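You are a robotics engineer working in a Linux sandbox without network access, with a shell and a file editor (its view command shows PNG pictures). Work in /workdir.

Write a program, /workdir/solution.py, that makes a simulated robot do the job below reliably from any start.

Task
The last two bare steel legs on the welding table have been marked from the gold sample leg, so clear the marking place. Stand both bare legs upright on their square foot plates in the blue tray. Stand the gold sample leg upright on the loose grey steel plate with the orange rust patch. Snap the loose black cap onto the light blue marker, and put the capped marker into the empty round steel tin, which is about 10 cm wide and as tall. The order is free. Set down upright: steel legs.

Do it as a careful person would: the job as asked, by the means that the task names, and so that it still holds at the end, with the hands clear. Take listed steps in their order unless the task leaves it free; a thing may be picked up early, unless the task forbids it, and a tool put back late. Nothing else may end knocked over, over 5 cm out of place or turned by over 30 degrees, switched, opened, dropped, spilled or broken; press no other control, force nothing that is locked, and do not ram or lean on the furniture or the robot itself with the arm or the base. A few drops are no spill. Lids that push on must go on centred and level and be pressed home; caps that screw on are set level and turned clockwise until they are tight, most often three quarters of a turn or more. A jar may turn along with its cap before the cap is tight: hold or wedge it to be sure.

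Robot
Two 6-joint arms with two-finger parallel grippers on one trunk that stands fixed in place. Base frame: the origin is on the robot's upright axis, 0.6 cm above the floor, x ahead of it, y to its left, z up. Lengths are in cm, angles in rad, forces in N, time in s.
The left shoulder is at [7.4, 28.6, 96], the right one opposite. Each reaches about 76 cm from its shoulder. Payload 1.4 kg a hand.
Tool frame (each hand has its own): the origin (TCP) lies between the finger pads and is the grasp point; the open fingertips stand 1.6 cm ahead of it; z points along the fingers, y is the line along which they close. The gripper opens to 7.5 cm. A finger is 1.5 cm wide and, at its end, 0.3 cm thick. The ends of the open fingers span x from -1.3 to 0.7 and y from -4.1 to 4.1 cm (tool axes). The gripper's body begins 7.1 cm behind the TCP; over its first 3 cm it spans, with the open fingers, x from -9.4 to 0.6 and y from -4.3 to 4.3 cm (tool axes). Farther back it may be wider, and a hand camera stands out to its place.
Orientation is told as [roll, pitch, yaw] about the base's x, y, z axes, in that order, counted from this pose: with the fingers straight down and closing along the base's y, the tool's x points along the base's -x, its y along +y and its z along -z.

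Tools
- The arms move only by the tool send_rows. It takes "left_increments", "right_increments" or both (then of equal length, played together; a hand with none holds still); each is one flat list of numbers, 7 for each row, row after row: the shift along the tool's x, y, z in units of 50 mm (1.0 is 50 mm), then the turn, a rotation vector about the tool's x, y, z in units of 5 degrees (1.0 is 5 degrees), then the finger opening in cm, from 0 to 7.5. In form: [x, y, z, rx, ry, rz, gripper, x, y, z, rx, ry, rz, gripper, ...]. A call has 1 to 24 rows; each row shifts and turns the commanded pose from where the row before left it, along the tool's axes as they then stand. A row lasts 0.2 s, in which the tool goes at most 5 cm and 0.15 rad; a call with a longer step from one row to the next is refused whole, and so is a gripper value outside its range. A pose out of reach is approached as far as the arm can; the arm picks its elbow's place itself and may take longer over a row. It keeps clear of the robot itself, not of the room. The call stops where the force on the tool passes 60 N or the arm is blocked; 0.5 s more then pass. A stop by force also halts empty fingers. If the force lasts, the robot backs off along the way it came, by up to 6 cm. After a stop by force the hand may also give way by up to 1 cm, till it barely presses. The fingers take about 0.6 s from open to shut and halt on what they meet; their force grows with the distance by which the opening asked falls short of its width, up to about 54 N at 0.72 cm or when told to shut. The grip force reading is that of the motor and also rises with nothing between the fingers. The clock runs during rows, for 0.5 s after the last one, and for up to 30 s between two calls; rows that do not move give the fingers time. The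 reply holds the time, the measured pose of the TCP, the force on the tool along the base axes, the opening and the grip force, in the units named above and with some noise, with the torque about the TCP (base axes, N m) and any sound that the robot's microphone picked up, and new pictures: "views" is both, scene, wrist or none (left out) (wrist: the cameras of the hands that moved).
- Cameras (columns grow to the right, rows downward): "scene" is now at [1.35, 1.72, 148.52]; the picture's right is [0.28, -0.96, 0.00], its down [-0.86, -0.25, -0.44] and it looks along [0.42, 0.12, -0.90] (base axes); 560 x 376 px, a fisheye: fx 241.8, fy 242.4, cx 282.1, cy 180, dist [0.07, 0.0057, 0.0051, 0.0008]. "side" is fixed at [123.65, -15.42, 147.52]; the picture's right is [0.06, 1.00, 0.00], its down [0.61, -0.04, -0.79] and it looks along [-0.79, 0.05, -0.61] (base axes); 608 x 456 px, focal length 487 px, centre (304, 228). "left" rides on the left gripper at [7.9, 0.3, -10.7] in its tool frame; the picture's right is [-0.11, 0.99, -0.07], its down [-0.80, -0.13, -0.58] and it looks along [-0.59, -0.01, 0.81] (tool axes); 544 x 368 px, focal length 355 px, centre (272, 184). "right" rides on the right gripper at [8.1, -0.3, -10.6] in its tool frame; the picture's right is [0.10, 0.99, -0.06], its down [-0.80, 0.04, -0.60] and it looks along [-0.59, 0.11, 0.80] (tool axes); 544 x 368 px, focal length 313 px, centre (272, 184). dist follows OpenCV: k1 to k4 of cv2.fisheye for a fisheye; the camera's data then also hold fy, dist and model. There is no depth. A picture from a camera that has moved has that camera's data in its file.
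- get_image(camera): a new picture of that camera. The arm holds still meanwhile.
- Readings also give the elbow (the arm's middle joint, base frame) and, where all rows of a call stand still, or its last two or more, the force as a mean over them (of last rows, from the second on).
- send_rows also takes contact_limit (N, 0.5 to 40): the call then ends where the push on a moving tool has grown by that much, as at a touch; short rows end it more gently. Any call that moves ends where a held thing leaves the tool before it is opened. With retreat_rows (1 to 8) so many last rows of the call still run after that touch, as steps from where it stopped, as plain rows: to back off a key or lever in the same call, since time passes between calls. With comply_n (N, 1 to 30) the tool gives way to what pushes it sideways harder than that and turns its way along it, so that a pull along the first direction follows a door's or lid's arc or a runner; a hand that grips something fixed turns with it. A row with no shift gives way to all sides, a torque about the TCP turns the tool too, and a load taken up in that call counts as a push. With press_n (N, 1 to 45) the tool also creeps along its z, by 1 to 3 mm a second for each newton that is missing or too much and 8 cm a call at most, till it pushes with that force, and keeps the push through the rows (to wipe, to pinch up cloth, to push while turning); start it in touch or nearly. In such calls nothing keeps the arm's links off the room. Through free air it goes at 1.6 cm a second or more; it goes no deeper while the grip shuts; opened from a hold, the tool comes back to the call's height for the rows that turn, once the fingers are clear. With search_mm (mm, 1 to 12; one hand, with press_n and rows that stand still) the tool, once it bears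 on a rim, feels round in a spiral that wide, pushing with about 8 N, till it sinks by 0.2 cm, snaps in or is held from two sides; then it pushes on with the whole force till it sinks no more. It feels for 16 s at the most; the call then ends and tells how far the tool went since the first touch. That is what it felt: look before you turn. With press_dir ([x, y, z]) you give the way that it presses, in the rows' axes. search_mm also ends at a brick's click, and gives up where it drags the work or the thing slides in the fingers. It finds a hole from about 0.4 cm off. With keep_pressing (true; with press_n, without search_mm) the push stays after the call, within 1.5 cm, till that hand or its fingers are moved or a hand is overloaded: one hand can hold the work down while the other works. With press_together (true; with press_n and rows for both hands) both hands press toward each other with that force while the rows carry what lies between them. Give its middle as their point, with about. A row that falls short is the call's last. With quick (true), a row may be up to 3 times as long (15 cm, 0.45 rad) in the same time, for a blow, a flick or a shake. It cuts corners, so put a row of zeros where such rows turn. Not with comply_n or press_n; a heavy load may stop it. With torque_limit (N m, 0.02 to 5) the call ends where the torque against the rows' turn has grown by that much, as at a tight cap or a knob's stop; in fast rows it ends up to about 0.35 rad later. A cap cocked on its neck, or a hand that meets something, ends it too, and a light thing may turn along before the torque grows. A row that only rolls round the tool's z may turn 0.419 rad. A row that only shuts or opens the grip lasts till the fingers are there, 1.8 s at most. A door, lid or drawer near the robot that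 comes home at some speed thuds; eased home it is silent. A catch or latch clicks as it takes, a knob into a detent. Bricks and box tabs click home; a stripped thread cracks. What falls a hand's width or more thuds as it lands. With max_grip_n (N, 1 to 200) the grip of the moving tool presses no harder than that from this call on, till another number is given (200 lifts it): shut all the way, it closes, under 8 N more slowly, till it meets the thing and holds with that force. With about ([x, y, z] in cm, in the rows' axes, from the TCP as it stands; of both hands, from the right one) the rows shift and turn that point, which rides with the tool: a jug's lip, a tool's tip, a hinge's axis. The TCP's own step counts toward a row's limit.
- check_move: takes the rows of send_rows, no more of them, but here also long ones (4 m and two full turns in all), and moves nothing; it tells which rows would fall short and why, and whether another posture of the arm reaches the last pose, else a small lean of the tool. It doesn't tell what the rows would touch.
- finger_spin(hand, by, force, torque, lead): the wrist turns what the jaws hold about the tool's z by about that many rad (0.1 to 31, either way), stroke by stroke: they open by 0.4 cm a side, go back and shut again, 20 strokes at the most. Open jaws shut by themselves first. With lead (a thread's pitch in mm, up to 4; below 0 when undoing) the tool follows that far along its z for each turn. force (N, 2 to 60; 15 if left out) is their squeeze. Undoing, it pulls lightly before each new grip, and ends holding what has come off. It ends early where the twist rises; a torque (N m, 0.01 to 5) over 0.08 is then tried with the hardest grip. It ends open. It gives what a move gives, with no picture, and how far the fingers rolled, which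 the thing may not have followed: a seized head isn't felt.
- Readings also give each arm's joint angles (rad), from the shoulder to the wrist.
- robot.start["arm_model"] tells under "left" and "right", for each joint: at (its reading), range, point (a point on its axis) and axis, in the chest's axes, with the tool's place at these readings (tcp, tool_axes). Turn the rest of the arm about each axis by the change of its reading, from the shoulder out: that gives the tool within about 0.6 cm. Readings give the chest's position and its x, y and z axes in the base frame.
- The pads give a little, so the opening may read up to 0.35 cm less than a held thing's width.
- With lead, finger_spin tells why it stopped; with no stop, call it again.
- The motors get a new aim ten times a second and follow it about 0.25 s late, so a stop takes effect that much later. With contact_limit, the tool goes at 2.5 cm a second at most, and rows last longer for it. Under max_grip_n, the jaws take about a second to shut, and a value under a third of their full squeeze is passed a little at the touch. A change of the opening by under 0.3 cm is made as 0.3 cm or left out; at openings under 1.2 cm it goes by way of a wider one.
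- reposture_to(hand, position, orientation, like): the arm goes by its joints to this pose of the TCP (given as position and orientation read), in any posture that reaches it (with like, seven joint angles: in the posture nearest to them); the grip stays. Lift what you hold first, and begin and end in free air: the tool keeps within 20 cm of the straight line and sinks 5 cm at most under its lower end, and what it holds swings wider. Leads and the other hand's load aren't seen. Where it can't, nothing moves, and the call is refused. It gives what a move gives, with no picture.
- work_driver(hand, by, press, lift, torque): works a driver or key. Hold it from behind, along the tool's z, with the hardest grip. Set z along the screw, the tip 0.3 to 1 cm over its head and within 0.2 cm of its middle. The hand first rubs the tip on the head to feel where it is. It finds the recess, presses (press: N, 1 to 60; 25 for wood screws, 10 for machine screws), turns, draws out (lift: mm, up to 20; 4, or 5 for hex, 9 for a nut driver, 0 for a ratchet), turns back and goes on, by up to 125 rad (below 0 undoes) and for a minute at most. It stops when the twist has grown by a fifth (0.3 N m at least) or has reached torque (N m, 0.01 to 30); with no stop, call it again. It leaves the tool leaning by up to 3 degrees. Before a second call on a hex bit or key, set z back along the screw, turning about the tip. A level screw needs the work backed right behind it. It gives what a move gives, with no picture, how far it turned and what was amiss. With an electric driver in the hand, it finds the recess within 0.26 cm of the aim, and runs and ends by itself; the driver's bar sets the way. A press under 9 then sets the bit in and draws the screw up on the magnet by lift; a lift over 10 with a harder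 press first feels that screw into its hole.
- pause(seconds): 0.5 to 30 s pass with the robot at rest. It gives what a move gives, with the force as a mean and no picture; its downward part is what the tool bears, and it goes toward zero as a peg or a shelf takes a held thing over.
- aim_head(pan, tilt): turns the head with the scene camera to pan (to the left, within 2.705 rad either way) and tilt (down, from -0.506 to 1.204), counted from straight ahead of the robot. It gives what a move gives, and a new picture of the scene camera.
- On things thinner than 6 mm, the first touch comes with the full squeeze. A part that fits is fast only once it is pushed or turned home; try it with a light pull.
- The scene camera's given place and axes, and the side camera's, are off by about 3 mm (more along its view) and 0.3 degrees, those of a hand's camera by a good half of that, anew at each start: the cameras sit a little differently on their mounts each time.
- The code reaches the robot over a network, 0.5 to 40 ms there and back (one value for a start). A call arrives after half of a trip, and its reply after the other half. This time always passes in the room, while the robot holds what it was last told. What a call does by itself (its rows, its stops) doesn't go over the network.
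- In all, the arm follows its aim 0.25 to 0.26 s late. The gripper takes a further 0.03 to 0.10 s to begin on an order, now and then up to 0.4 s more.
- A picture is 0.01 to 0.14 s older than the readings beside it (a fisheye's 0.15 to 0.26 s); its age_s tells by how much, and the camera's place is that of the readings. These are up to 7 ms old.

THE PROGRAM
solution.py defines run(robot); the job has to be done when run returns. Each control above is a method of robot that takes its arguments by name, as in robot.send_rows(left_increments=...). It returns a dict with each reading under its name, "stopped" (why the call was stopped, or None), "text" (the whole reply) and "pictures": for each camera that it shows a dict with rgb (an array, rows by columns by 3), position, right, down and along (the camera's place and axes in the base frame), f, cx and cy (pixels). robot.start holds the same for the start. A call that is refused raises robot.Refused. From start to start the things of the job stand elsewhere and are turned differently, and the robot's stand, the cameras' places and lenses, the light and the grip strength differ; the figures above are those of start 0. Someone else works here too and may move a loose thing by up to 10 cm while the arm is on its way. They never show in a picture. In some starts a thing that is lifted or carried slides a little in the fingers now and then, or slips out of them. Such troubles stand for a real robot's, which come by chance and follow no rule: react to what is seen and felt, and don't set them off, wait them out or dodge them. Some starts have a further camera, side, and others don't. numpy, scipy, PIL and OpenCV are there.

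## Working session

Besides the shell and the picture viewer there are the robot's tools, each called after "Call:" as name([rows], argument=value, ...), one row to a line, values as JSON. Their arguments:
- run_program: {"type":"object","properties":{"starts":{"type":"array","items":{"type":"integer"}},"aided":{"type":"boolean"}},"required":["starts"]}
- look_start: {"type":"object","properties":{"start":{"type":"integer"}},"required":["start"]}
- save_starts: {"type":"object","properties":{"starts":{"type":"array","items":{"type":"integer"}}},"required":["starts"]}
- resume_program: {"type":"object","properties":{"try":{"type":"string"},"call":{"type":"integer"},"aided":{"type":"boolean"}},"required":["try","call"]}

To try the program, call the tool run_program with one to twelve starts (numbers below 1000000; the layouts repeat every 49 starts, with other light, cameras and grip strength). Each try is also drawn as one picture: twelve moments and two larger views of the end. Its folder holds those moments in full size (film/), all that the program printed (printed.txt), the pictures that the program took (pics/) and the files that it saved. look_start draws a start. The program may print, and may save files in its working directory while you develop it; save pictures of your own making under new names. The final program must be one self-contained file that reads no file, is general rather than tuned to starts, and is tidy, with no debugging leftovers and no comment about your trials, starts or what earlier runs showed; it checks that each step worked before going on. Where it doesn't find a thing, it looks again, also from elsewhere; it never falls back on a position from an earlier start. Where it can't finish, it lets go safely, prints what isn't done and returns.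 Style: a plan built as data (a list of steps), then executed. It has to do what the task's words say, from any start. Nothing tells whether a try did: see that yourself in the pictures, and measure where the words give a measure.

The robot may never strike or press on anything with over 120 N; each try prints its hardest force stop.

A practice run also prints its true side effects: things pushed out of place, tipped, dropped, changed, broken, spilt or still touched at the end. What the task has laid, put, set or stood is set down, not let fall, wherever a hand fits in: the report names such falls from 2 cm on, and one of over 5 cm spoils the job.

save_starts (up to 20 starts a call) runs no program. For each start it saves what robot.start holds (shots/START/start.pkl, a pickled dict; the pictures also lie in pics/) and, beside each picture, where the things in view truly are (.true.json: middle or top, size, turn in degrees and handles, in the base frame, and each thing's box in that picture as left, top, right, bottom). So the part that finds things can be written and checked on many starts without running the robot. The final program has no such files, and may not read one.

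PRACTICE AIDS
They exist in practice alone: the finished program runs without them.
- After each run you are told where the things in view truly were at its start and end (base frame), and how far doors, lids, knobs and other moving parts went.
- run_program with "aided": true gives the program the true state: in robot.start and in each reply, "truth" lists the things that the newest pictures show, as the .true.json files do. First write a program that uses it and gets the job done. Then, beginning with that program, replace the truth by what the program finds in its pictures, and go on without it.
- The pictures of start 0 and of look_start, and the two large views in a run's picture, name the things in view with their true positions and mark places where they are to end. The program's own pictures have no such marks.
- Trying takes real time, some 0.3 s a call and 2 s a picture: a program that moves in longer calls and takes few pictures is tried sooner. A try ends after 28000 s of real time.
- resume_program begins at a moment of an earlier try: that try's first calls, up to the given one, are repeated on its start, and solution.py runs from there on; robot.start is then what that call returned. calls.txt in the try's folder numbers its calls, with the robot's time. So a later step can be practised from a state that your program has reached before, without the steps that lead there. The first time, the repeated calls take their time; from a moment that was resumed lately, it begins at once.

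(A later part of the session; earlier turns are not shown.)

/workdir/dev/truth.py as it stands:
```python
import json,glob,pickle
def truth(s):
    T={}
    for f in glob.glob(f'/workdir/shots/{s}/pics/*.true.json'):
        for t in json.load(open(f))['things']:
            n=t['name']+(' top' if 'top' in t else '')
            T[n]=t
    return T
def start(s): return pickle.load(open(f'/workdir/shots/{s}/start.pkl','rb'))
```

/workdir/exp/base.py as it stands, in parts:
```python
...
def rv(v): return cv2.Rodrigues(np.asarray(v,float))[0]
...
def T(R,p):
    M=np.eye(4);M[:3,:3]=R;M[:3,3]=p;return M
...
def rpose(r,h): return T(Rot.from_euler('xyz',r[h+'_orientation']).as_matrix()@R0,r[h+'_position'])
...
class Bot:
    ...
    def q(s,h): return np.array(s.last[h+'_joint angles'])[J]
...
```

```bash
cd /workdir; ls runs/004_start0 runs/004_start0/pics | head -70; cut -c1-220 runs/004_start0/printed.txt | head -130
```

```text
runs/004_start0:
calls.txt
film
film.png
log.pkl
pics
printed.txt
solution.py

runs/004_start0/pics:
000_left.json
000_left.png
000_right.json
000_right.png
000_scene.json
000_scene.png
000_side.json
000_side.png
004_scene.json
004_scene.png
005_side.json
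005_side.png
006_right.json
006_right.png
007_right.json
007_right.png
008_right.json
008_right.png
010_right.json
010_right.png
014_left.json
014_left.png
015_left.json
015_left.png
016_left.json
016_left.png
018_left.json
018_left.png
019_side.json
019_side.png
[{'name': 'fresh steel leg', 'centre': [57.6, -26.6, 80.3], 'size': [9.6, 9.6, 17.8], 'yaw': 63.0, 'tilt': 0, 'foot_top_z': [71.4, 89.2]}, {'name': 'blue steel tray', 'top': [60.6, 0.9, 71.7], 'size': [27.0, 21.0], 'yaw'
zero left t 0.8 cmd [ 27.05   4.14 100.66] err [0.01 0.   0.  ] [-0.    -0.115  0.057] F [0.3, 0.1, -0.1] gap 7.49 0.1
zero left t 1.5 cmd [ 27.05   4.14 100.66] err [0.01 0.   0.  ] [-0.    -0.115  0.057] F [0.2, 0.6, 0.3] gap 7.49 0.1
zero left t 2.2 cmd [ 27.05   4.14 100.66] err [0.01 0.   0.  ] [-0.    -0.115  0.057] F [0.5, 0.3, -1.0] gap 7.49 0.0
time: 2.2
left_position: [27.06, 4.14, 100.66]
left_orientation: [0.0, -0.007, -0.002]
left_force: [0.5, 0.3, -1.0]
left_mean force: [0.26, -0.17, -0.18]
left_wrist_torque: [-0.03, 0.05, -0.02]
left_finger_gap: 7.49
left_grip_force: 0.0
left_joint angles: [0.796, 0.36, 0.0, 1.293, 1.485, 1.576, 0.792]
left_elbow: [13.91, 21.92, 120.7]
right_position: [22.81, -49.71, 100.47]
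right_orientation: [-0.014, 0.006, -0.007]
right_force: [-0.7, 0.4, -0.1]
right_mean force: [0.18, -0.07, -0.15]
right_wrist_torque: [-0.04, 0.03, 0.01]
right_finger_gap: 7.49
right_grip_force: 0.0
right_joint angles: [-0.742, 0.065, 0.0, 1.662, 1.408, 1.585, -0.735]
right_elbow: [8.69, -32.51, 122.28]
left joints allow a turn about the tool's z of: [2.967, -1.222]
chest position: [0.01, 0.0, 96.02]
chest axes: [[1.0, 0.0, 0.0], [0.0, 1.0, 0.0], [0.0, 0.0, 1.0]]
head pan, tilt: [0.281, 1.117]
dict_keys(['stopped', 'text', 'time', 'left_position', 'left_orientation', 'left_force', 'left_mean force', 'left_wrist_torque', 'left_finger_gap', 'left_grip_force', 'left_joint angles', 'left_elbow', 'right_position', 
unreachable left [ 15.  58. 105.] 4.796768011821003
 left t 2.2 cmd [ 27.05   4.14 100.66] err [0.01 0.   0.  ] [-0.    -0.115  0.057] F [0.5, 0.3, -1.0] gap 7.49 0.0
unreachable right [  8. -58. 105.] 4.147609660567997
 right t 2.2 cmd [ 22.82 -49.7  100.47] err [-0.01 -0.01  0.  ] [0. 0. 0.] F [-0.7, 0.4, -0.1] gap 7.49 0.0
time: 3.4
left_position: [27.06, 4.14, 100.66]
left_orientation: [0.0, -0.007, -0.002]
left_force: [-0.2, -0.4, -0.3]
left_wrist_torque: [0.03, 0.03, 0.02]
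left_finger_gap: 7.49
left_grip_force: 0.0
left_joint angles: [0.796, 0.36, 0.0, 1.293, 1.485, 1.576, 0.792]
left_elbow: [13.91, 21.92, 120.7]
right_position: [22.81, -49.71, 100.47]
right_orientation: [-0.014, 0.006, -0.007]
right_force: [0.4, -1.1, 0.9]
right_wrist_torque: [-0.05, -0.02, -0.01]
right_finger_gap: 7.49
right_grip_force: 0.0
right_joint angles: [-0.742, 0.065, 0.0, 1.662, 1.408, 1.585, -0.735]
right_elbow: [8.69, -32.51, 122.28]
chest position: [0.01, 0.0, 96.02]
chest axes: [[1.0, 0.0, 0.0], [0.0, 1.0, 0.0], [0.0, 0.0, 1.0]]
head pan, tilt: [0.0, 1.002]
dict_keys(['stopped', 'text', 'time', 'left_position', 'left_orientation', 'left_force', 'left_wrist_torque', 'left_finger_gap', 'left_grip_force', 'left_joint angles', 'left_elbow', 'right_position', 'right_orientation'
taken
dict_keys(['stopped', 'text', 'taken', 'truth', 'pictures'])
unreachable right [ 43.63  -27.521 102.3  ] 10.588141613758129
fresh steel leg right t 3.4 cmd [ 22.82 -49.7  100.47] err [-0.01 -0.01  0.  ] [0. 0. 0.] F [0.4, -1.1, 0.9] gap 7.49 0.0
   fk err [ 0.022 -0.037  0.001]
fresh steel leg right t 6.0 cmd [ 41.635 -27.652  92.3  ] err [0.025 0.322 0.34 ] [ 0.241 -0.443  0.216] F [3.3, 0.3, 1.9] gap 7.49 0.0
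   fk err [-0.008 -0.022  0.012]
rusty plate right t 7.6 cmd [ 36.8 -28.   87.7] err [-0.08  0.1   0.11] [ 0.126 -0.164  0.065] F [-3.9, -0.1, 0.3] gap 7.49 0.0
   fk err [ 0.012 -0.033 -0.01 ]
marker right t 9.3 cmd [ 45.9 -15.1  88.1] err [-0.02  0.07  0.33] [ 0.172 -0.228  0.401] F [-3.0, -1.0, 0.0] gap 7.49 0.1
   fk err [ 0.01  -0.002  0.05 ]
marker right t 10.6 cmd [ 45.9 -15.1  79.1] err [0.35 0.17 0.66] [ 0.288 -0.571  0.288] F [0.0, 0.0, 0.9] gap 7.49 0.1
   fk err [-0.008  0.017 -0.007]
unreachable left [ 42.95   24.545 102.3  ] 8.846919800773419
marked steel leg left t 14.7 cmd [ 27.05   4.14 100.66] err [0.01 0.   0.  ] [-0.    -0.115  0.057] F [-0.2, -0.2, 0.6] gap 7.49 0.0
   fk err [-0.002  0.006 -0.021]
marked steel leg left t 16.9 cmd [40.972 24.837 92.3  ] err [ 0.018 -0.117 -0.13 ] [0.285 0.479 0.066] F [4.4, -1.0, 0.1] gap 7.49 0.1
   fk err [ 0.017 -0.064  0.012]
unreachable left [49.875 23.523 96.3  ] 11.721137701464661
marked steel leg left t 16.9 cmd [40.972 24.837 92.3  ] err [ 0.018 -0.117 -0.13 ] [0.285 0.479 0.066] F [4.4, -1.0, 0.1] gap 7.49 0.1
   fk err [ 0.017 -0.064  0.012]
quench tin left t 18.6 cmd [28.2 14.  92.4] err [-0.09  0.13  0.08] [-0.067 -0.093  0.098] F [-0.8, -0.1, -0.1] gap 7.49 0.1
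   fk err [ 0.003 -0.007  0.055]
unreachable left [37.6 -6.5 88.1] 3.5388466405119585
marker cap left t 18.6 cmd [28.2 14.  92.4] err [-0.09  0.13  0.08] [-0.067 -0.093  0.098] F [-0.8, -0.1, -0.1] gap 7.49 0.1
   fk err [ 0.003 -0.007  0.055]
marker cap left t 20.9 cmd [37.6 -6.5 80.1] err [0.05 0.18 0.05] [-0.057  0.    -0.115] F [-9.8, 9.8, 1.0] gap 7.49 0.1
   fk err [0.003 0.027 0.048]
marker cap left t 22.1 cmd [35.6 -6.5 76.1] err [-0.02  0.37 -0.69] [ 0.689  0.688 -0.119] F [5.3, -4.6, -1.5] gap 7.49 0.2
   fk err [-0.031 -0.005 -0.032]
0.1 left t 22.9 cmd [35.6 -6.4 76.1] err [-0.06  0.33 -0.7 ] [ 0.689  0.63  -0.118] F [6.6, -7.0, -2.3] gap 7.49 0.0
0.1 left t 23.6 cmd [35.6 -6.3 76.1] err [-0.12  0.35 -0.66] [ 0.689  0.688 -0.119] F [5.7, -6.9, -1.4] gap 7.49 0.0
0.1 left t 24.3 cmd [35.6 -6.2 76.1] err [-0.12  0.26 -0.67] [ 0.689  0.688 -0.119] F [5.1, -4.7, -3.0] gap 7.49 0.1
0.1 left t 25.0 cmd [35.6 -6.1 76.1] err [-0.19  0.31 -0.72] [ 0.803  0.688 -0.005] F [0.0, -0.9, -1.5] gap 7.49 0.0
0.1 left t 25.8 cmd [35.6 -6.  76.1] err [-0.18  0.22 -0.67] [ 0.688  0.688 -0.004] F [5.2, -5.1, -2.1] gap 7.49 0.1
0.1 left t 26.5 cmd [35.6 -5.9 76.1] err [-0.19  0.21 -0.62] [ 0.688  0.688 -0.004] F [5.0, -5.3, -1.3] gap 7.49 0.1
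0.3 left t 27.2 cmd [35.6 -5.6 76.1] err [-0.28  0.12 -0.72] [0.802 0.689 0.11 ] F [4.2, -5.3, -1.7] gap 7.49 0.1
0.3 left t 27.9 cmd [35.6 -5.3 76.1] err [-0.33  0.07 -0.62] [ 0.688  0.574 -0.004] F [6.7, -8.0, -2.4] gap 7.49 0.2
-0.1 left t 28.7 cmd [35.6 -5.4 76.1] err [-0.37  0.18 -0.66] [ 0.688  0.688 -0.004] F [-0.1, -0.1, -1.2] gap 7.49 0.0
-0.1 left t 29.4 cmd [35.6 -5.5 76.1] err [-0.33  0.22 -0.6 ] [ 0.688  0.574 -0.004] F [-1.8, 1.4, -0.9] gap 7.49 0.2
-0.1 left t 30.1 cmd [35.6 -5.6 76.1] err [-0.21  0.21 -0.47] [ 0.459  0.516 -0.002] F [-1.7, 2.2, -0.3] gap 7.49 0.1
-0.1 left t 30.9 cmd [35.6 -5.7 76.1] err [-0.21  0.19 -0.36] [ 0.402  0.401 -0.116] F [-2.8, 2.0, -1.0] gap 7.49 0.0
-0.1 left t 31.6 cmd [35.6 -5.8 76.1] err [-0.11  0.13 -0.18] [ 0.23   0.23  -0.115] F [-4.9, 4.0, 0.0] gap 7.49 0.0
-0.1 left t 32.3 cmd [35.6 -5.9 76.1] err [-0.05  0.17 -0.03] [ 0.116  0.115 -0.115] F [-1.7, 2.4, 0.4] gap 7.49 0.1
-0.3 left t 33.0 cmd [35.6 -6.2 76.1] err [0.13 0.08 0.35] [-0.286 -0.342 -0.23 ] F [-6.7, 10.1, 1.7] gap 7.49 0.0
-0.3 left t 33.8 cmd [35.6 -6.5 76.1] err [0.24 0.12 0.41] [-0.401 -0.4   -0.116] F [-5.0, 6.2, 0.8] gap 7.49 0.1
0.1 left t 34.5 cmd [35.6 -6.5 76.2] err [0.25 0.12 0.31] [-0.401 -0.4   -0.116] F [-4.3, 5.7, 0.5] gap 7.49 0.1
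0.1 left t 35.2 cmd [35.6 -6.5 76.3] err [0.23 0.09 0.32] [-0.286 -0.285 -0.115] F [-4.0, 5.9, 0.2] gap 7.49 0.0
0.1 left t 35.9 cmd [35.6 -6.5 76.4] err [0.2  0.1  0.23] [-0.286 -0.285 -0.115] F [-4.8, 5.0, 0.5] gap 7.49 0.0
0.1 left t 36.6 cmd [35.6 -6.5 76.5] err [0.18 0.08 0.14] [-0.286 -0.285 -0.115] F [-2.8, 4.1, 0.1] gap 7.49 0.0
0.1 left t 37.4 cmd [35.6 -6.5 76.6] err [0.17 0.11 0.11] [-0.171 -0.114 -0.115] F [-2.0, 4.5, 0.2] gap 7.49 0.1
0.1 left t 38.1 cmd [35.6 -6.5 76.7] err [0.19 0.09 0.1 ] [-0.171 -0.228 -0.115] F [0.2, 0.5, -0.2] gap 7.49 0.2
0.3 left t 38.8 cmd [35.6 -6.5 77. ] err [ 0.06  0.23 -0.12] [ 0.173  0.172 -0.115] F [-3.1, 3.5, -0.6] gap 7.49 0.0
0.3 left t 39.6 cmd [35.6 -6.5 77.3] err [ 0.    0.32 -0.36] [ 0.402  0.402 -0.059] F [-1.8, 1.9, -0.6] gap 7.49 0.0
0.3 left t 40.3 cmd [35.6 -6.5 77.6] err [-0.05  0.37 -0.51] [ 0.632  0.516 -0.118] F [-0.6, 0.9, -0.2] gap 7.49 0.0
0.3 left t 41.0 cmd [35.6 -6.5 77.9] err [-0.06  0.37 -0.65] [ 0.632  0.63  -0.118] F [-1.1, 0.6, -1.9] gap 7.49 0.0
-0.1 left t 41.7 cmd [35.6 -6.5 77.8] err [-0.06  0.37 -0.55] [ 0.632  0.63  -0.118] F [0.0, 0.8, -1.0] gap 7.49 0.0
-0.1 left t 42.5 cmd [35.6 -6.5 77.7] err [-0.05  0.36 -0.46] [ 0.632  0.63  -0.118] F [-0.1, 0.6, -0.9] gap 7.49 0.1
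-0.1 left t 43.2 cmd [35.6 -6.5 77.6] err [-0.05  0.36 -0.36] [ 0.632  0.63  -0.118] F [-0.4, 1.0, -0.5] gap 7.49 0.0
-0.1 left t 43.9 cmd [35.6 -6.5 77.5] err [ 0.04  0.31 -0.25] [ 0.402  0.401 -0.116] F [5.9, -4.8, -1.4] gap 7.49 0.1
-0.1 left t 44.6 cmd [35.6 -6.5 77.4] err [ 0.02  0.28 -0.18] [ 0.402  0.401 -0.116] F [2.6, -1.4, 0.0] gap 7.49 0.1
-0.1 left t 45.4 cmd [35.6 -6.5 77.3] err [ 0.05  0.25 -0.09] [ 0.402  0.287 -0.116] F [0.6, -0.9, -0.3] gap 7.49 0.0
-0.3 left t 46.1 cmd [35.6 -6.5 77. ] err [0.18 0.09 0.11] [ 0.001  0.001 -0.115] F [-0.7, 2.4, 0.8] gap 7.49 0.1
-0.3 left t 46.8 cmd [35.6 -6.5 76.7] err [0.2  0.09 0.24] [-0.114 -0.114 -0.115] F [2.1, -1.9, 0.8] gap 7.49 0.1
-0.3 left t 47.5 cmd [35.6 -6.5 76.4] err [0.21 0.05 0.51] [-0.229 -0.171 -0.115] F [0.3, 1.5, 1.1] gap 7.49 0.1
-0.3 left t 48.3 cmd [35.6 -6.5 76.1] err [ 0.31 -0.06  0.71] [-0.515 -0.514 -0.117] F [-0.1, 0.7, 1.9] gap 7.49 0.1
```

```bash
cd /workdir; cat > dev/viz.py <<'E'
import cv2,numpy as np,glob,sys
def montage(ims,cols,out,scale=1,labels=None):
    h=max(i.shape[0] for i in ims);w=max(i.shape[1] for i in ims)
    rows=(len(ims)+cols-1)//cols
    M=np.zeros((rows*h,cols*w,3),np.uint8)
    for k,i in enumerate(ims):
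        if i.ndim==2: i=cv2.cvtColor(i,cv2.COLOR_GRAY2BGR)
        y,x=k//cols*h,k%cols*w
        M[y:y+i.shape[0],x:x+i.shape[1]]=i
    if scale!=1: M=cv2.resize(M,None,fx=scale,fy=scale,interpolation=cv2.INTER_AREA if scale<1 else cv2.INTER_CUBIC)
    if labels:
        for k,l in enumerate(labels):
            p=(int(k%cols*w*scale)+3,int(k//cols*h*scale)+13)
            cv2.putText(M,str(l),p,0,.45,(0,0,0),3);cv2.putText(M,str(l),p,0,.45,(0,255,255),1)
    cv2.imwrite(out,M,[cv2.IMWRITE_JPEG_QUALITY,93])
if __name__=='__main__':
    fs=sys.argv[3:]
    montage([cv2.imread(f) for f in fs],int(sys.argv[1]),'/workdir/tmp/m.jpg',float(sys.argv[2]),[f.split('/')[-1][:-4] for f in fs])
E
python3 dev/viz.py 3 1 runs/004_start0/pics/0{06,07,08,10,14,15,16,18,19}*.png
```

```text
(no output)
```

View /workdir/tmp/m.jpg

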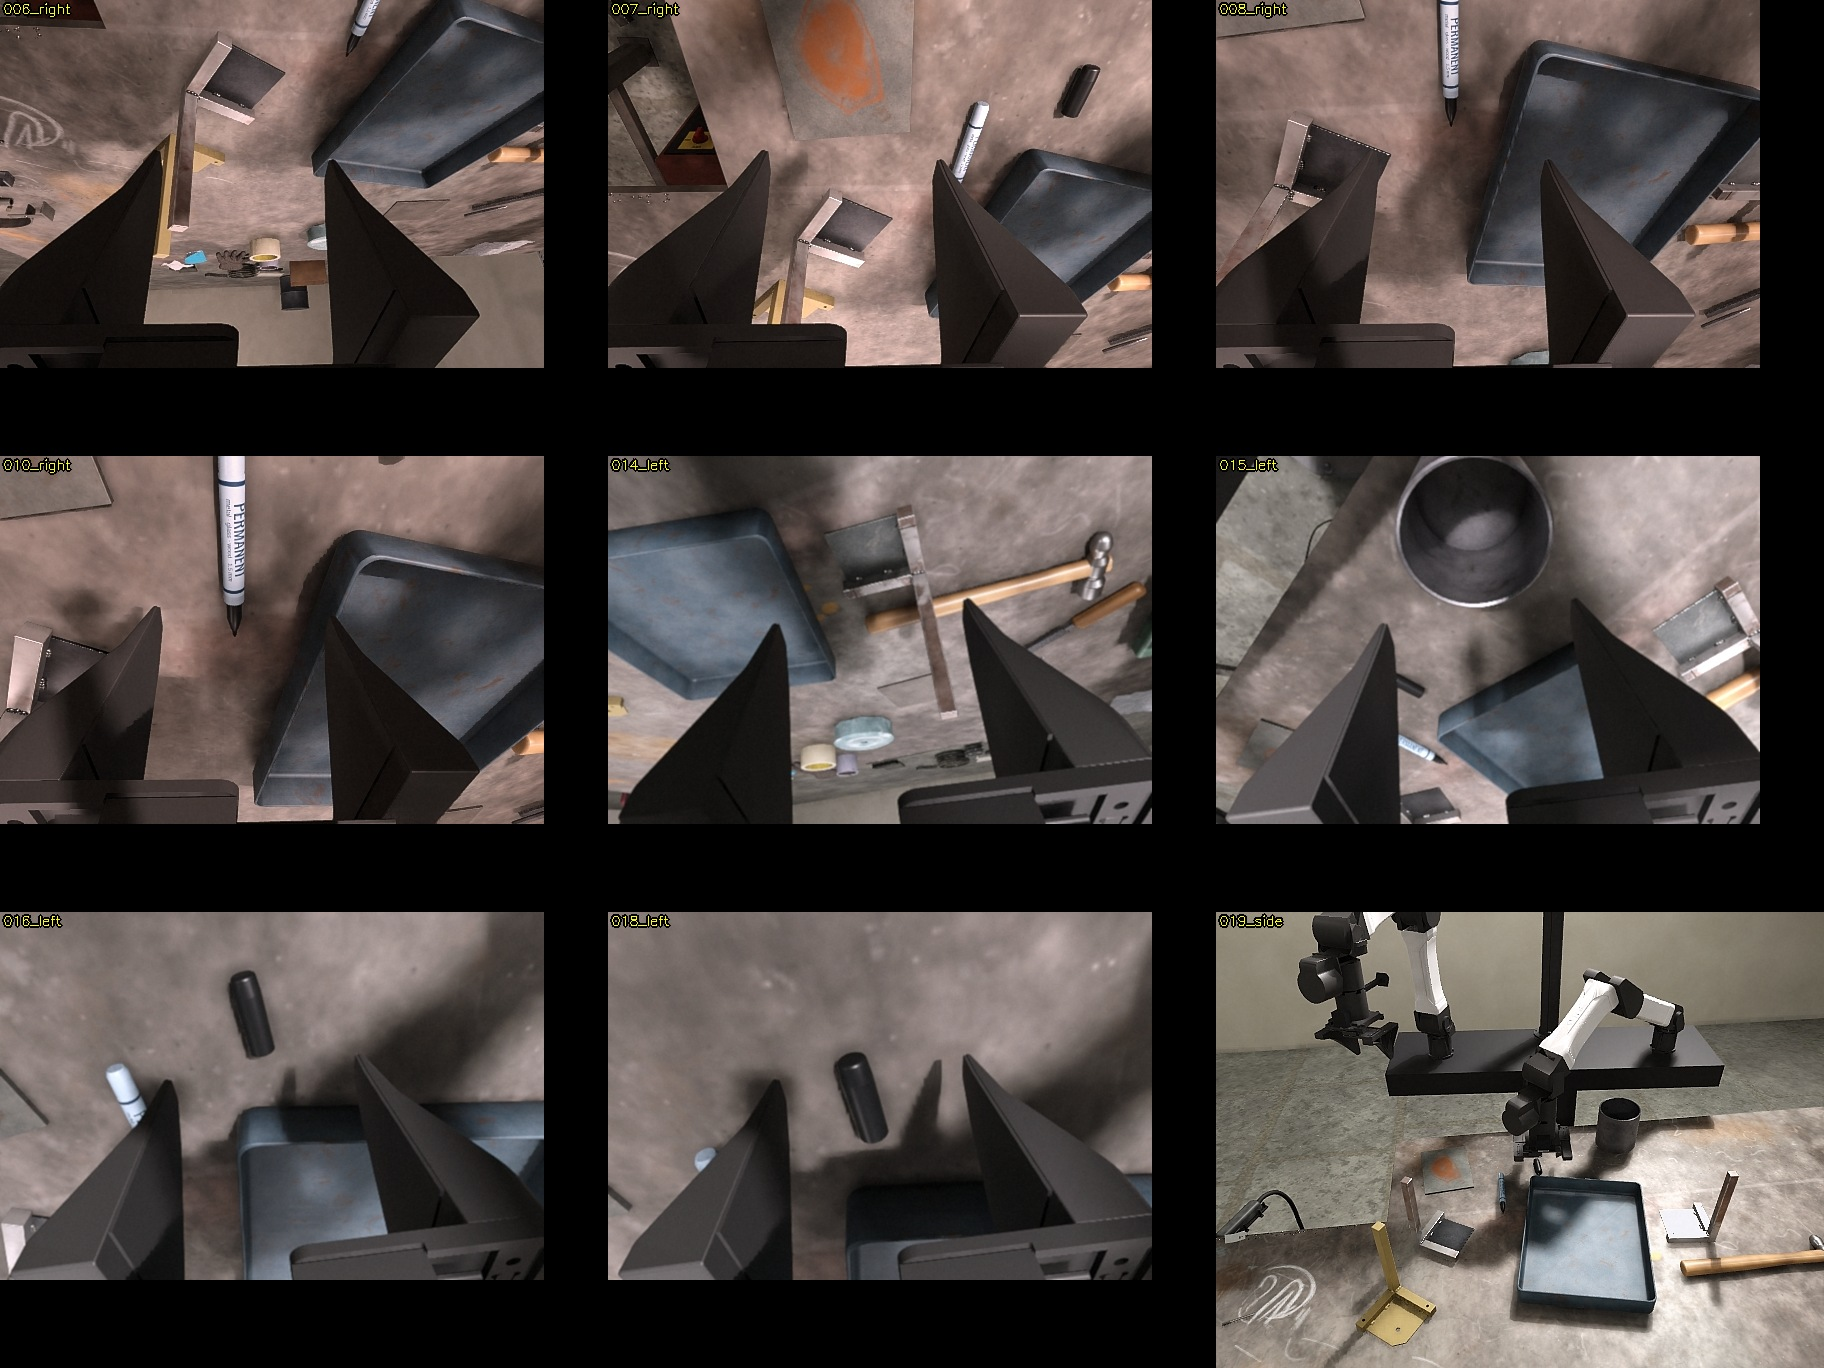

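```bash
cd /workdir; cat > dev/geo.py <<'E'
import sys; sys.path.insert(0,'/workdir/exp'); sys.path.insert(0,'/workdir/dev')
from base import *
from viz import montage
def campose(p): 
    u,_,v=np.linalg.svd(np.c_[p['right'],p['down'],p['along']]); return T(u@v,p['position'])
def proj(p,X,C=None):
    C=campose(p) if C is None else C
    Y=(np.asarray(X,float)-C[:3,3])@C[:3,:3]
    if p.get('model')=='fisheye':
        r=np.hypot(Y[...,0],Y[...,1]);th=np.arctan2(r,Y[...,2]);k=p['dist']
        d=th*(1+k[0]*th**2+k[1]*th**4+k[2]*th**6+k[3]*th**8)/np.maximum(r,1e-9)
    else: d=1/Y[...,2]
    return np.stack([p['cx']+p['f']*Y[...,0]*d,p['cy']+p.get('fy',p['f'])*Y[...,1]*d],-1)-.5
def box(lo,hi):
    E=[]
    for a in range(3):
        b,c=(a+1)%3,(a+2)%3
        for u in(lo,hi):
            for v in(lo,hi):
                p=np.zeros(3);p[b]=u[b];p[c]=v[c];q=p.copy();p[a]=lo[a];q[a]=hi[a];E.append([p,q])
    return E
def draw(im,p,E,M,S,col=(0,255,0),C=None):
    for a,b in E:
        X=np.linspace(a,b,8)@M[:3,:3].T+M[:3,3]
        u=(proj(p,X,C)+.5)*S-.5
        if np.abs(u).max()<1e5: cv2.polylines(im,[np.round(u*16).astype(np.int32)],False,col,1,cv2.LINE_AA,4)
def big(p,S): return cv2.resize(p['rgb'][...,::-1],None,fx=S,fy=S,interpolation=cv2.INTER_CUBIC)
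E
python3 - <<'E'
import sys; sys.path.insert(0,'dev')
from geo import *
L=pickle.load(open('runs/004_start0/log.pkl','rb'))
P=[(c,p) for n,k,r in L for c,p in r.get('pictures',{}).items()]
print([c for c,p in P])
def crop(i,x,y,w=130,S=4): return big(P[i][1],S)[y*S:(y+w)*S,x*S:(x+w)*S]
montage([crop(6,170,15),crop(7,410,30),crop(9,170,70),crop(13,190,120),crop(14,120,300),crop(10,205,35)],3,'tmp/m.jpg')
E
```

```text
['scene', 'right', 'left', 'side', 'scene', 'side', 'right', 'right', 'right', 'right', 'left', 'left', 'left', 'left', 'side']
```

View /workdir/tmp/m.jpg

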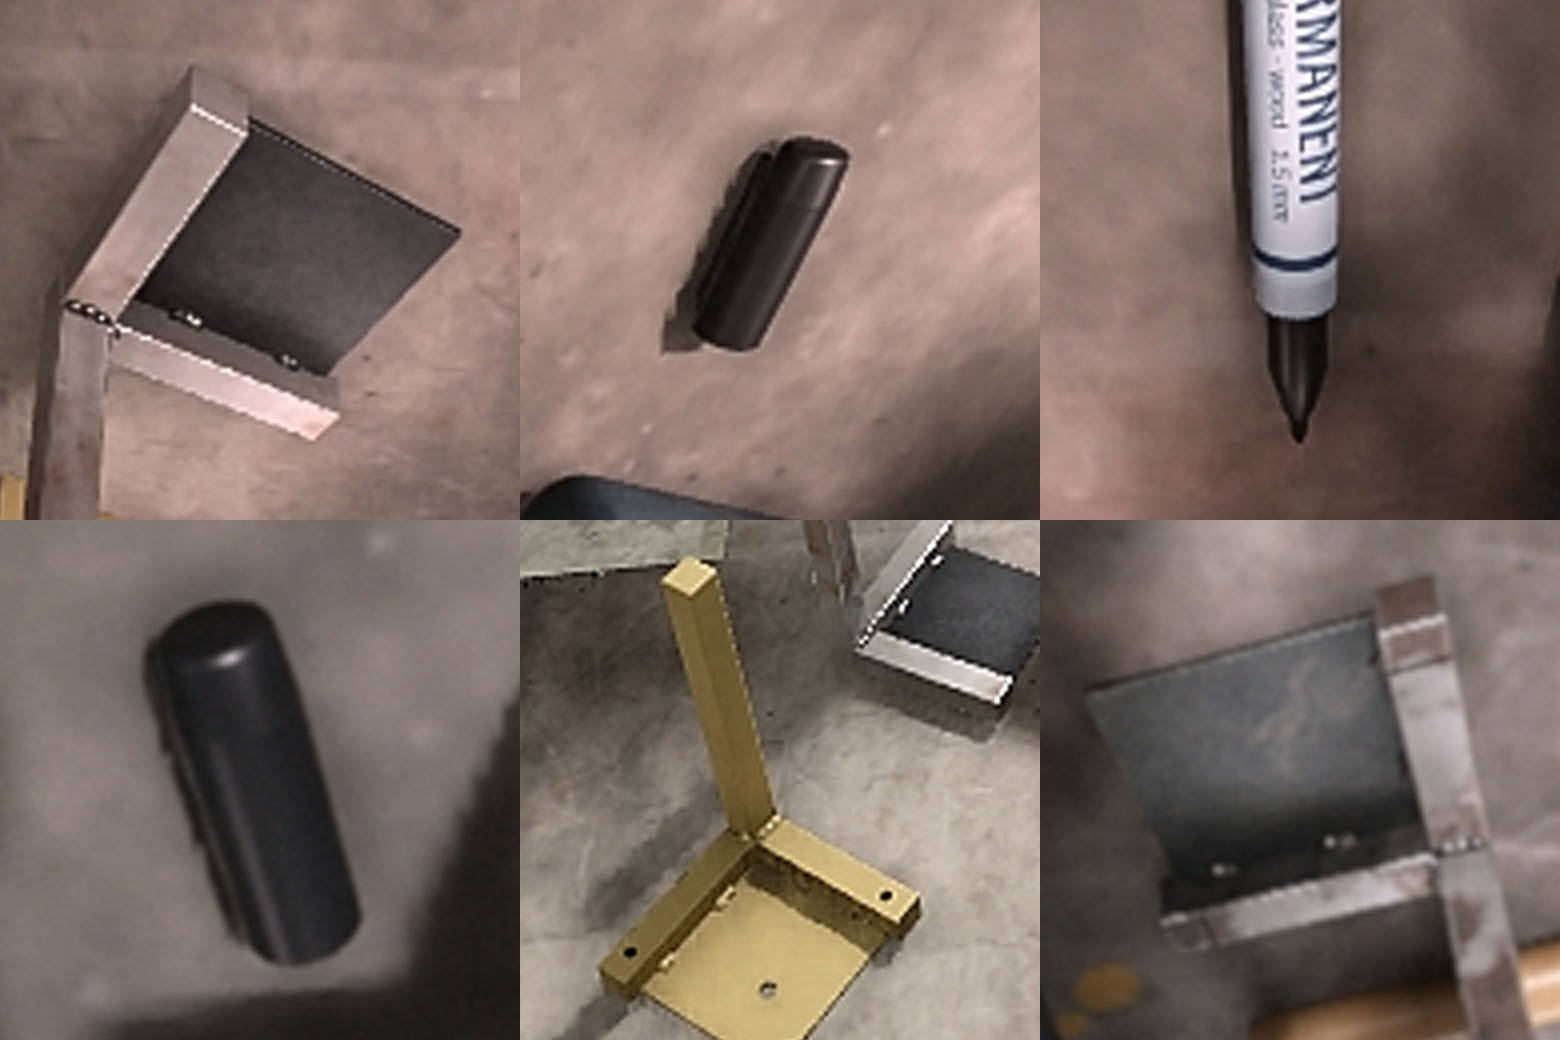

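```bash
cd /workdir; cat >> dev/geo.py <<'E'
LEG=box([-4.8,-4.8,1.8],[-3.2,-3.2,17.8])+box([-4.8,-4.8,.2],[4.8,-3.2,1.8])+box([-4.8,-4.8,.2],[-3.2,4.8,1.8])+box([-4.8,-4.8,0],[4.2,4.2,.2])
def circ(r,z,n=24): 
    a=np.linspace(0,2*np.pi,n+1);P=np.c_[r*np.cos(a),r*np.sin(a),0*a+z];return list(zip(P,P[1:]))
def drawtruth(im,p,tr,S,C=None):
    for t in tr:
        if 'centre' not in t or 'size' not in t: continue
        c=np.array(t['centre']);R=rv([0,0,np.radians(t['yaw'])]);s=np.array(t['size'])
        if 'leg' in t['name']: draw(im,p,LEG,T(R,c-[0,0,8.9]),S,C=C)
        elif 'tin' in t['name']: draw(im,p,circ(5,5)+circ(5,-5),T(R,c),S,C=C)
        else: draw(im,p,box(-s/2,s/2),T(R@rv([-np.radians(t['tilt']),0,0]),c),S,C=C)
E
python3 - <<'E'
import sys; sys.path.insert(0,'dev')
from geo import *
L=pickle.load(open('runs/004_start0/log.pkl','rb'))
P=[(c,p) for n,k,r in L for c,p in r.get('pictures',{}).items()]
tr=L[0][2]['truth'];print(tr)
o=[]
for i in [4,6,7,9,10,11,12,13,14]:
    im=big(P[i][1],1);drawtruth(im,P[i][1],tr,1);o.append(im[-376:,:560])
montage(o,3,'tmp/m.jpg')
E
```

```text
[{'name': 'fresh steel leg', 'centre': [57.6, -26.6, 80.3], 'size': [9.6, 9.6, 17.8], 'yaw': 63.0, 'tilt': 0, 'foot_top_z': [71.4, 89.2]}, {'name': 'blue steel tray', 'top': [60.6, 0.9, 71.7], 'size': [27.0, 21.0], 'yaw': 171.0}, {'name': 'marked steel leg', 'centre': [56.8, 22.5, 80.3], 'size': [9.6, 9.6, 17.8], 'yaw': 179.0, 'tilt': 0, 'foot_top_z': [71.4, 89.2]}, {'name': 'gold sample leg', 'centre': [75.5, -34.0, 80.3], 'size': [9.6, 9.6, 17.8], 'yaw': -34.0, 'tilt': 0, 'foot_top_z': [71.4, 89.2]}, {'name': 'rusty plate', 'centre': [36.8, -28.0, 71.7], 'size': [15.0, 11.0, 0.5], 'yaw': 10.0, 'tilt': 0, 'foot_top_z': [71.4, 71.9]}, {'name': 'marker', 'centre': [45.9, -15.1, 72.1],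 'size': [1.3, 1.3, 12.6], 'yaw': -89.0, 'tilt': 90, 'foot_top_z': [71.3, 72.9]}, {'name': 'quench tin', 'centre': [28.2, 14.0, 76.4], 'size': [10.0, 10.0, 10.0], 'yaw': 45.0, 'tilt': 0, 'foot_top_z': [71.4, 81.4]}, {'name': 'marker cap', 'centre': [37.6, -6.5, 72.1], 'size': [1.7, 1.5, 4.6], 'yaw': -86.0, 'tilt': 90, 'foot_top_z': [71.1, 73.1]}, {'name': 'blue steel tray', 'centre': [60.6, 0.9, 73.4], 'size': [30.0, 24.0, 4.0], 'yaw': 171.0, 'tilt': 0, 'foot_top_z': [71.4, 75.4]}]
```

View /workdir/tmp/m.jpg

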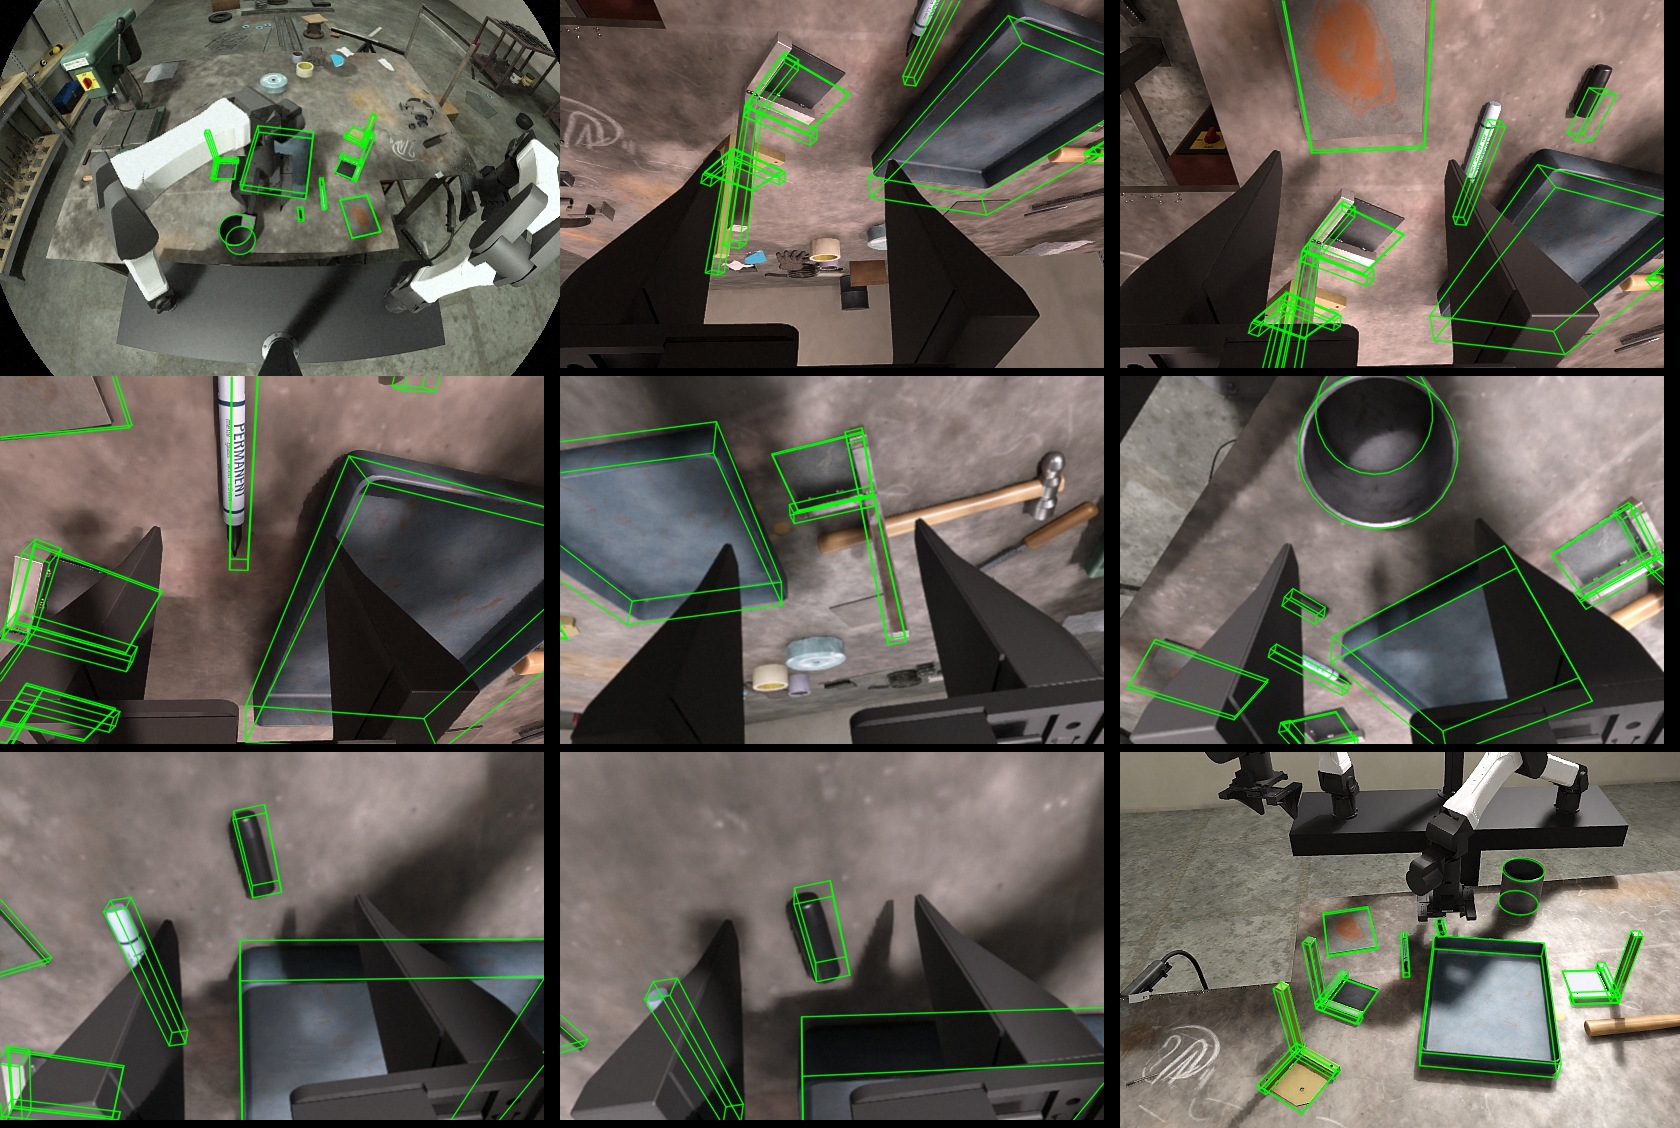

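```bash
cd /workdir; python3 dev/viz.py 3 1 shots/27/pics/000_{scene,side,right}.png shots/11/pics/000_{scene,side}.png shots/43/pics/000_scene.png
```

```text
(no output)
```

View /workdir/tmp/m.jpg

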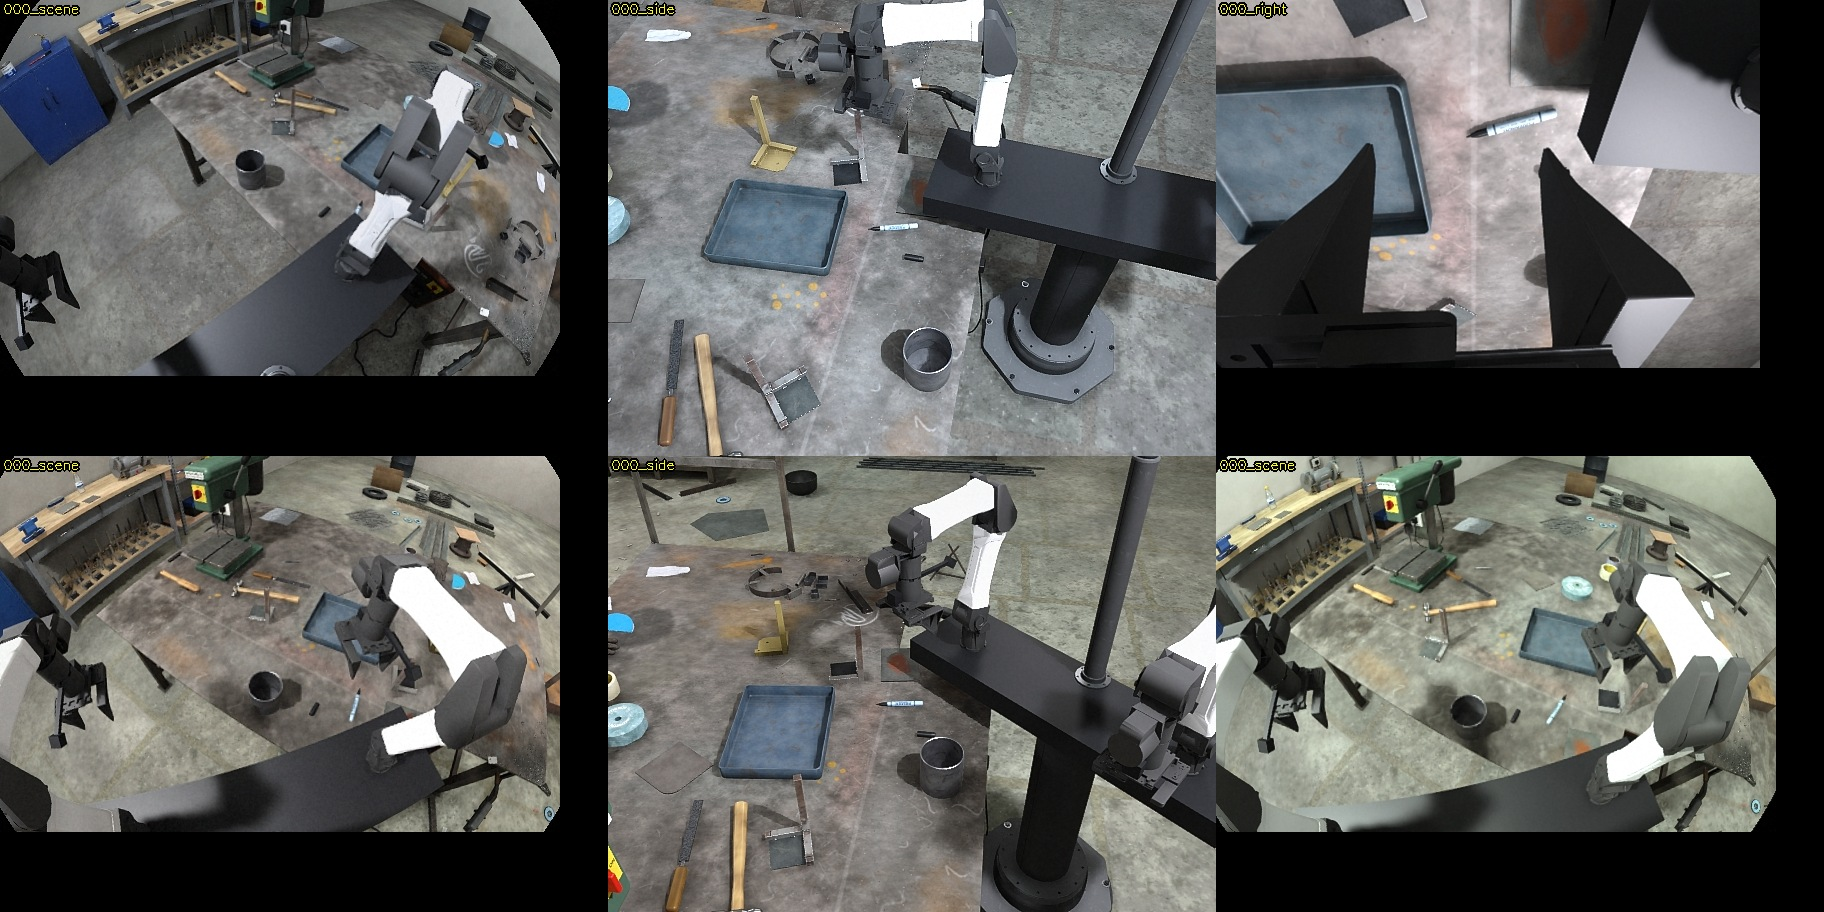

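```bash
cd /workdir; python3 - <<'E'
import sys; sys.path.insert(0,'dev')
from geo import *
from truth import *
def sph(im,p,X,r,S,col=(0,255,0)):
    for x,rr in zip(X,r):
        u=(proj(p,x)+.5)*S-.5;d=((x-campose(p)[:3,3])@campose(p)[:3,:3])[2]
        cv2.circle(im,(int(u[0]),int(u[1])),int(rr*p['f']/d*S),col,1,cv2.LINE_AA)
o=[]
for s,h in [(1,'left'),(6,'left'),(8,'left'),(11,'right'),(0,'right'),(5,'left')]:
    d=start(s);p=d['pictures']['side'];S=3;im=big(p,S)
    im=(255*(im/255.)**.6).astype(np.uint8)
    M=rpose(d,h)
    draw(im,p,box([-9.4,-4.3,-10.1],[.6,4.3,-7.1])+box([-1.3,-4.1,1.5],[.7,4.1,1.6])+[[np.array([-4.4,0,-7]),np.array([-4.4,0,-24.1])],[np.array([-4.4,0,-16.7]),np.array([-12,0,-16.7])]]+box([7.8,-.2,-10.9],[8.2,.2,-10.5]),M,S)
    draw(im,p,box([-8,-39,84.3],[13,39,89.3]),np.eye(4),S,(0,255,255))
    u=proj(p,(M@[-2,0,-11,1])[:3])*S
    o.append(cv2.getRectSubPix(im,(560,600),tuple(u)))
montage(o,3,'tmp/m.jpg')
E
```

```text
(no output)
```

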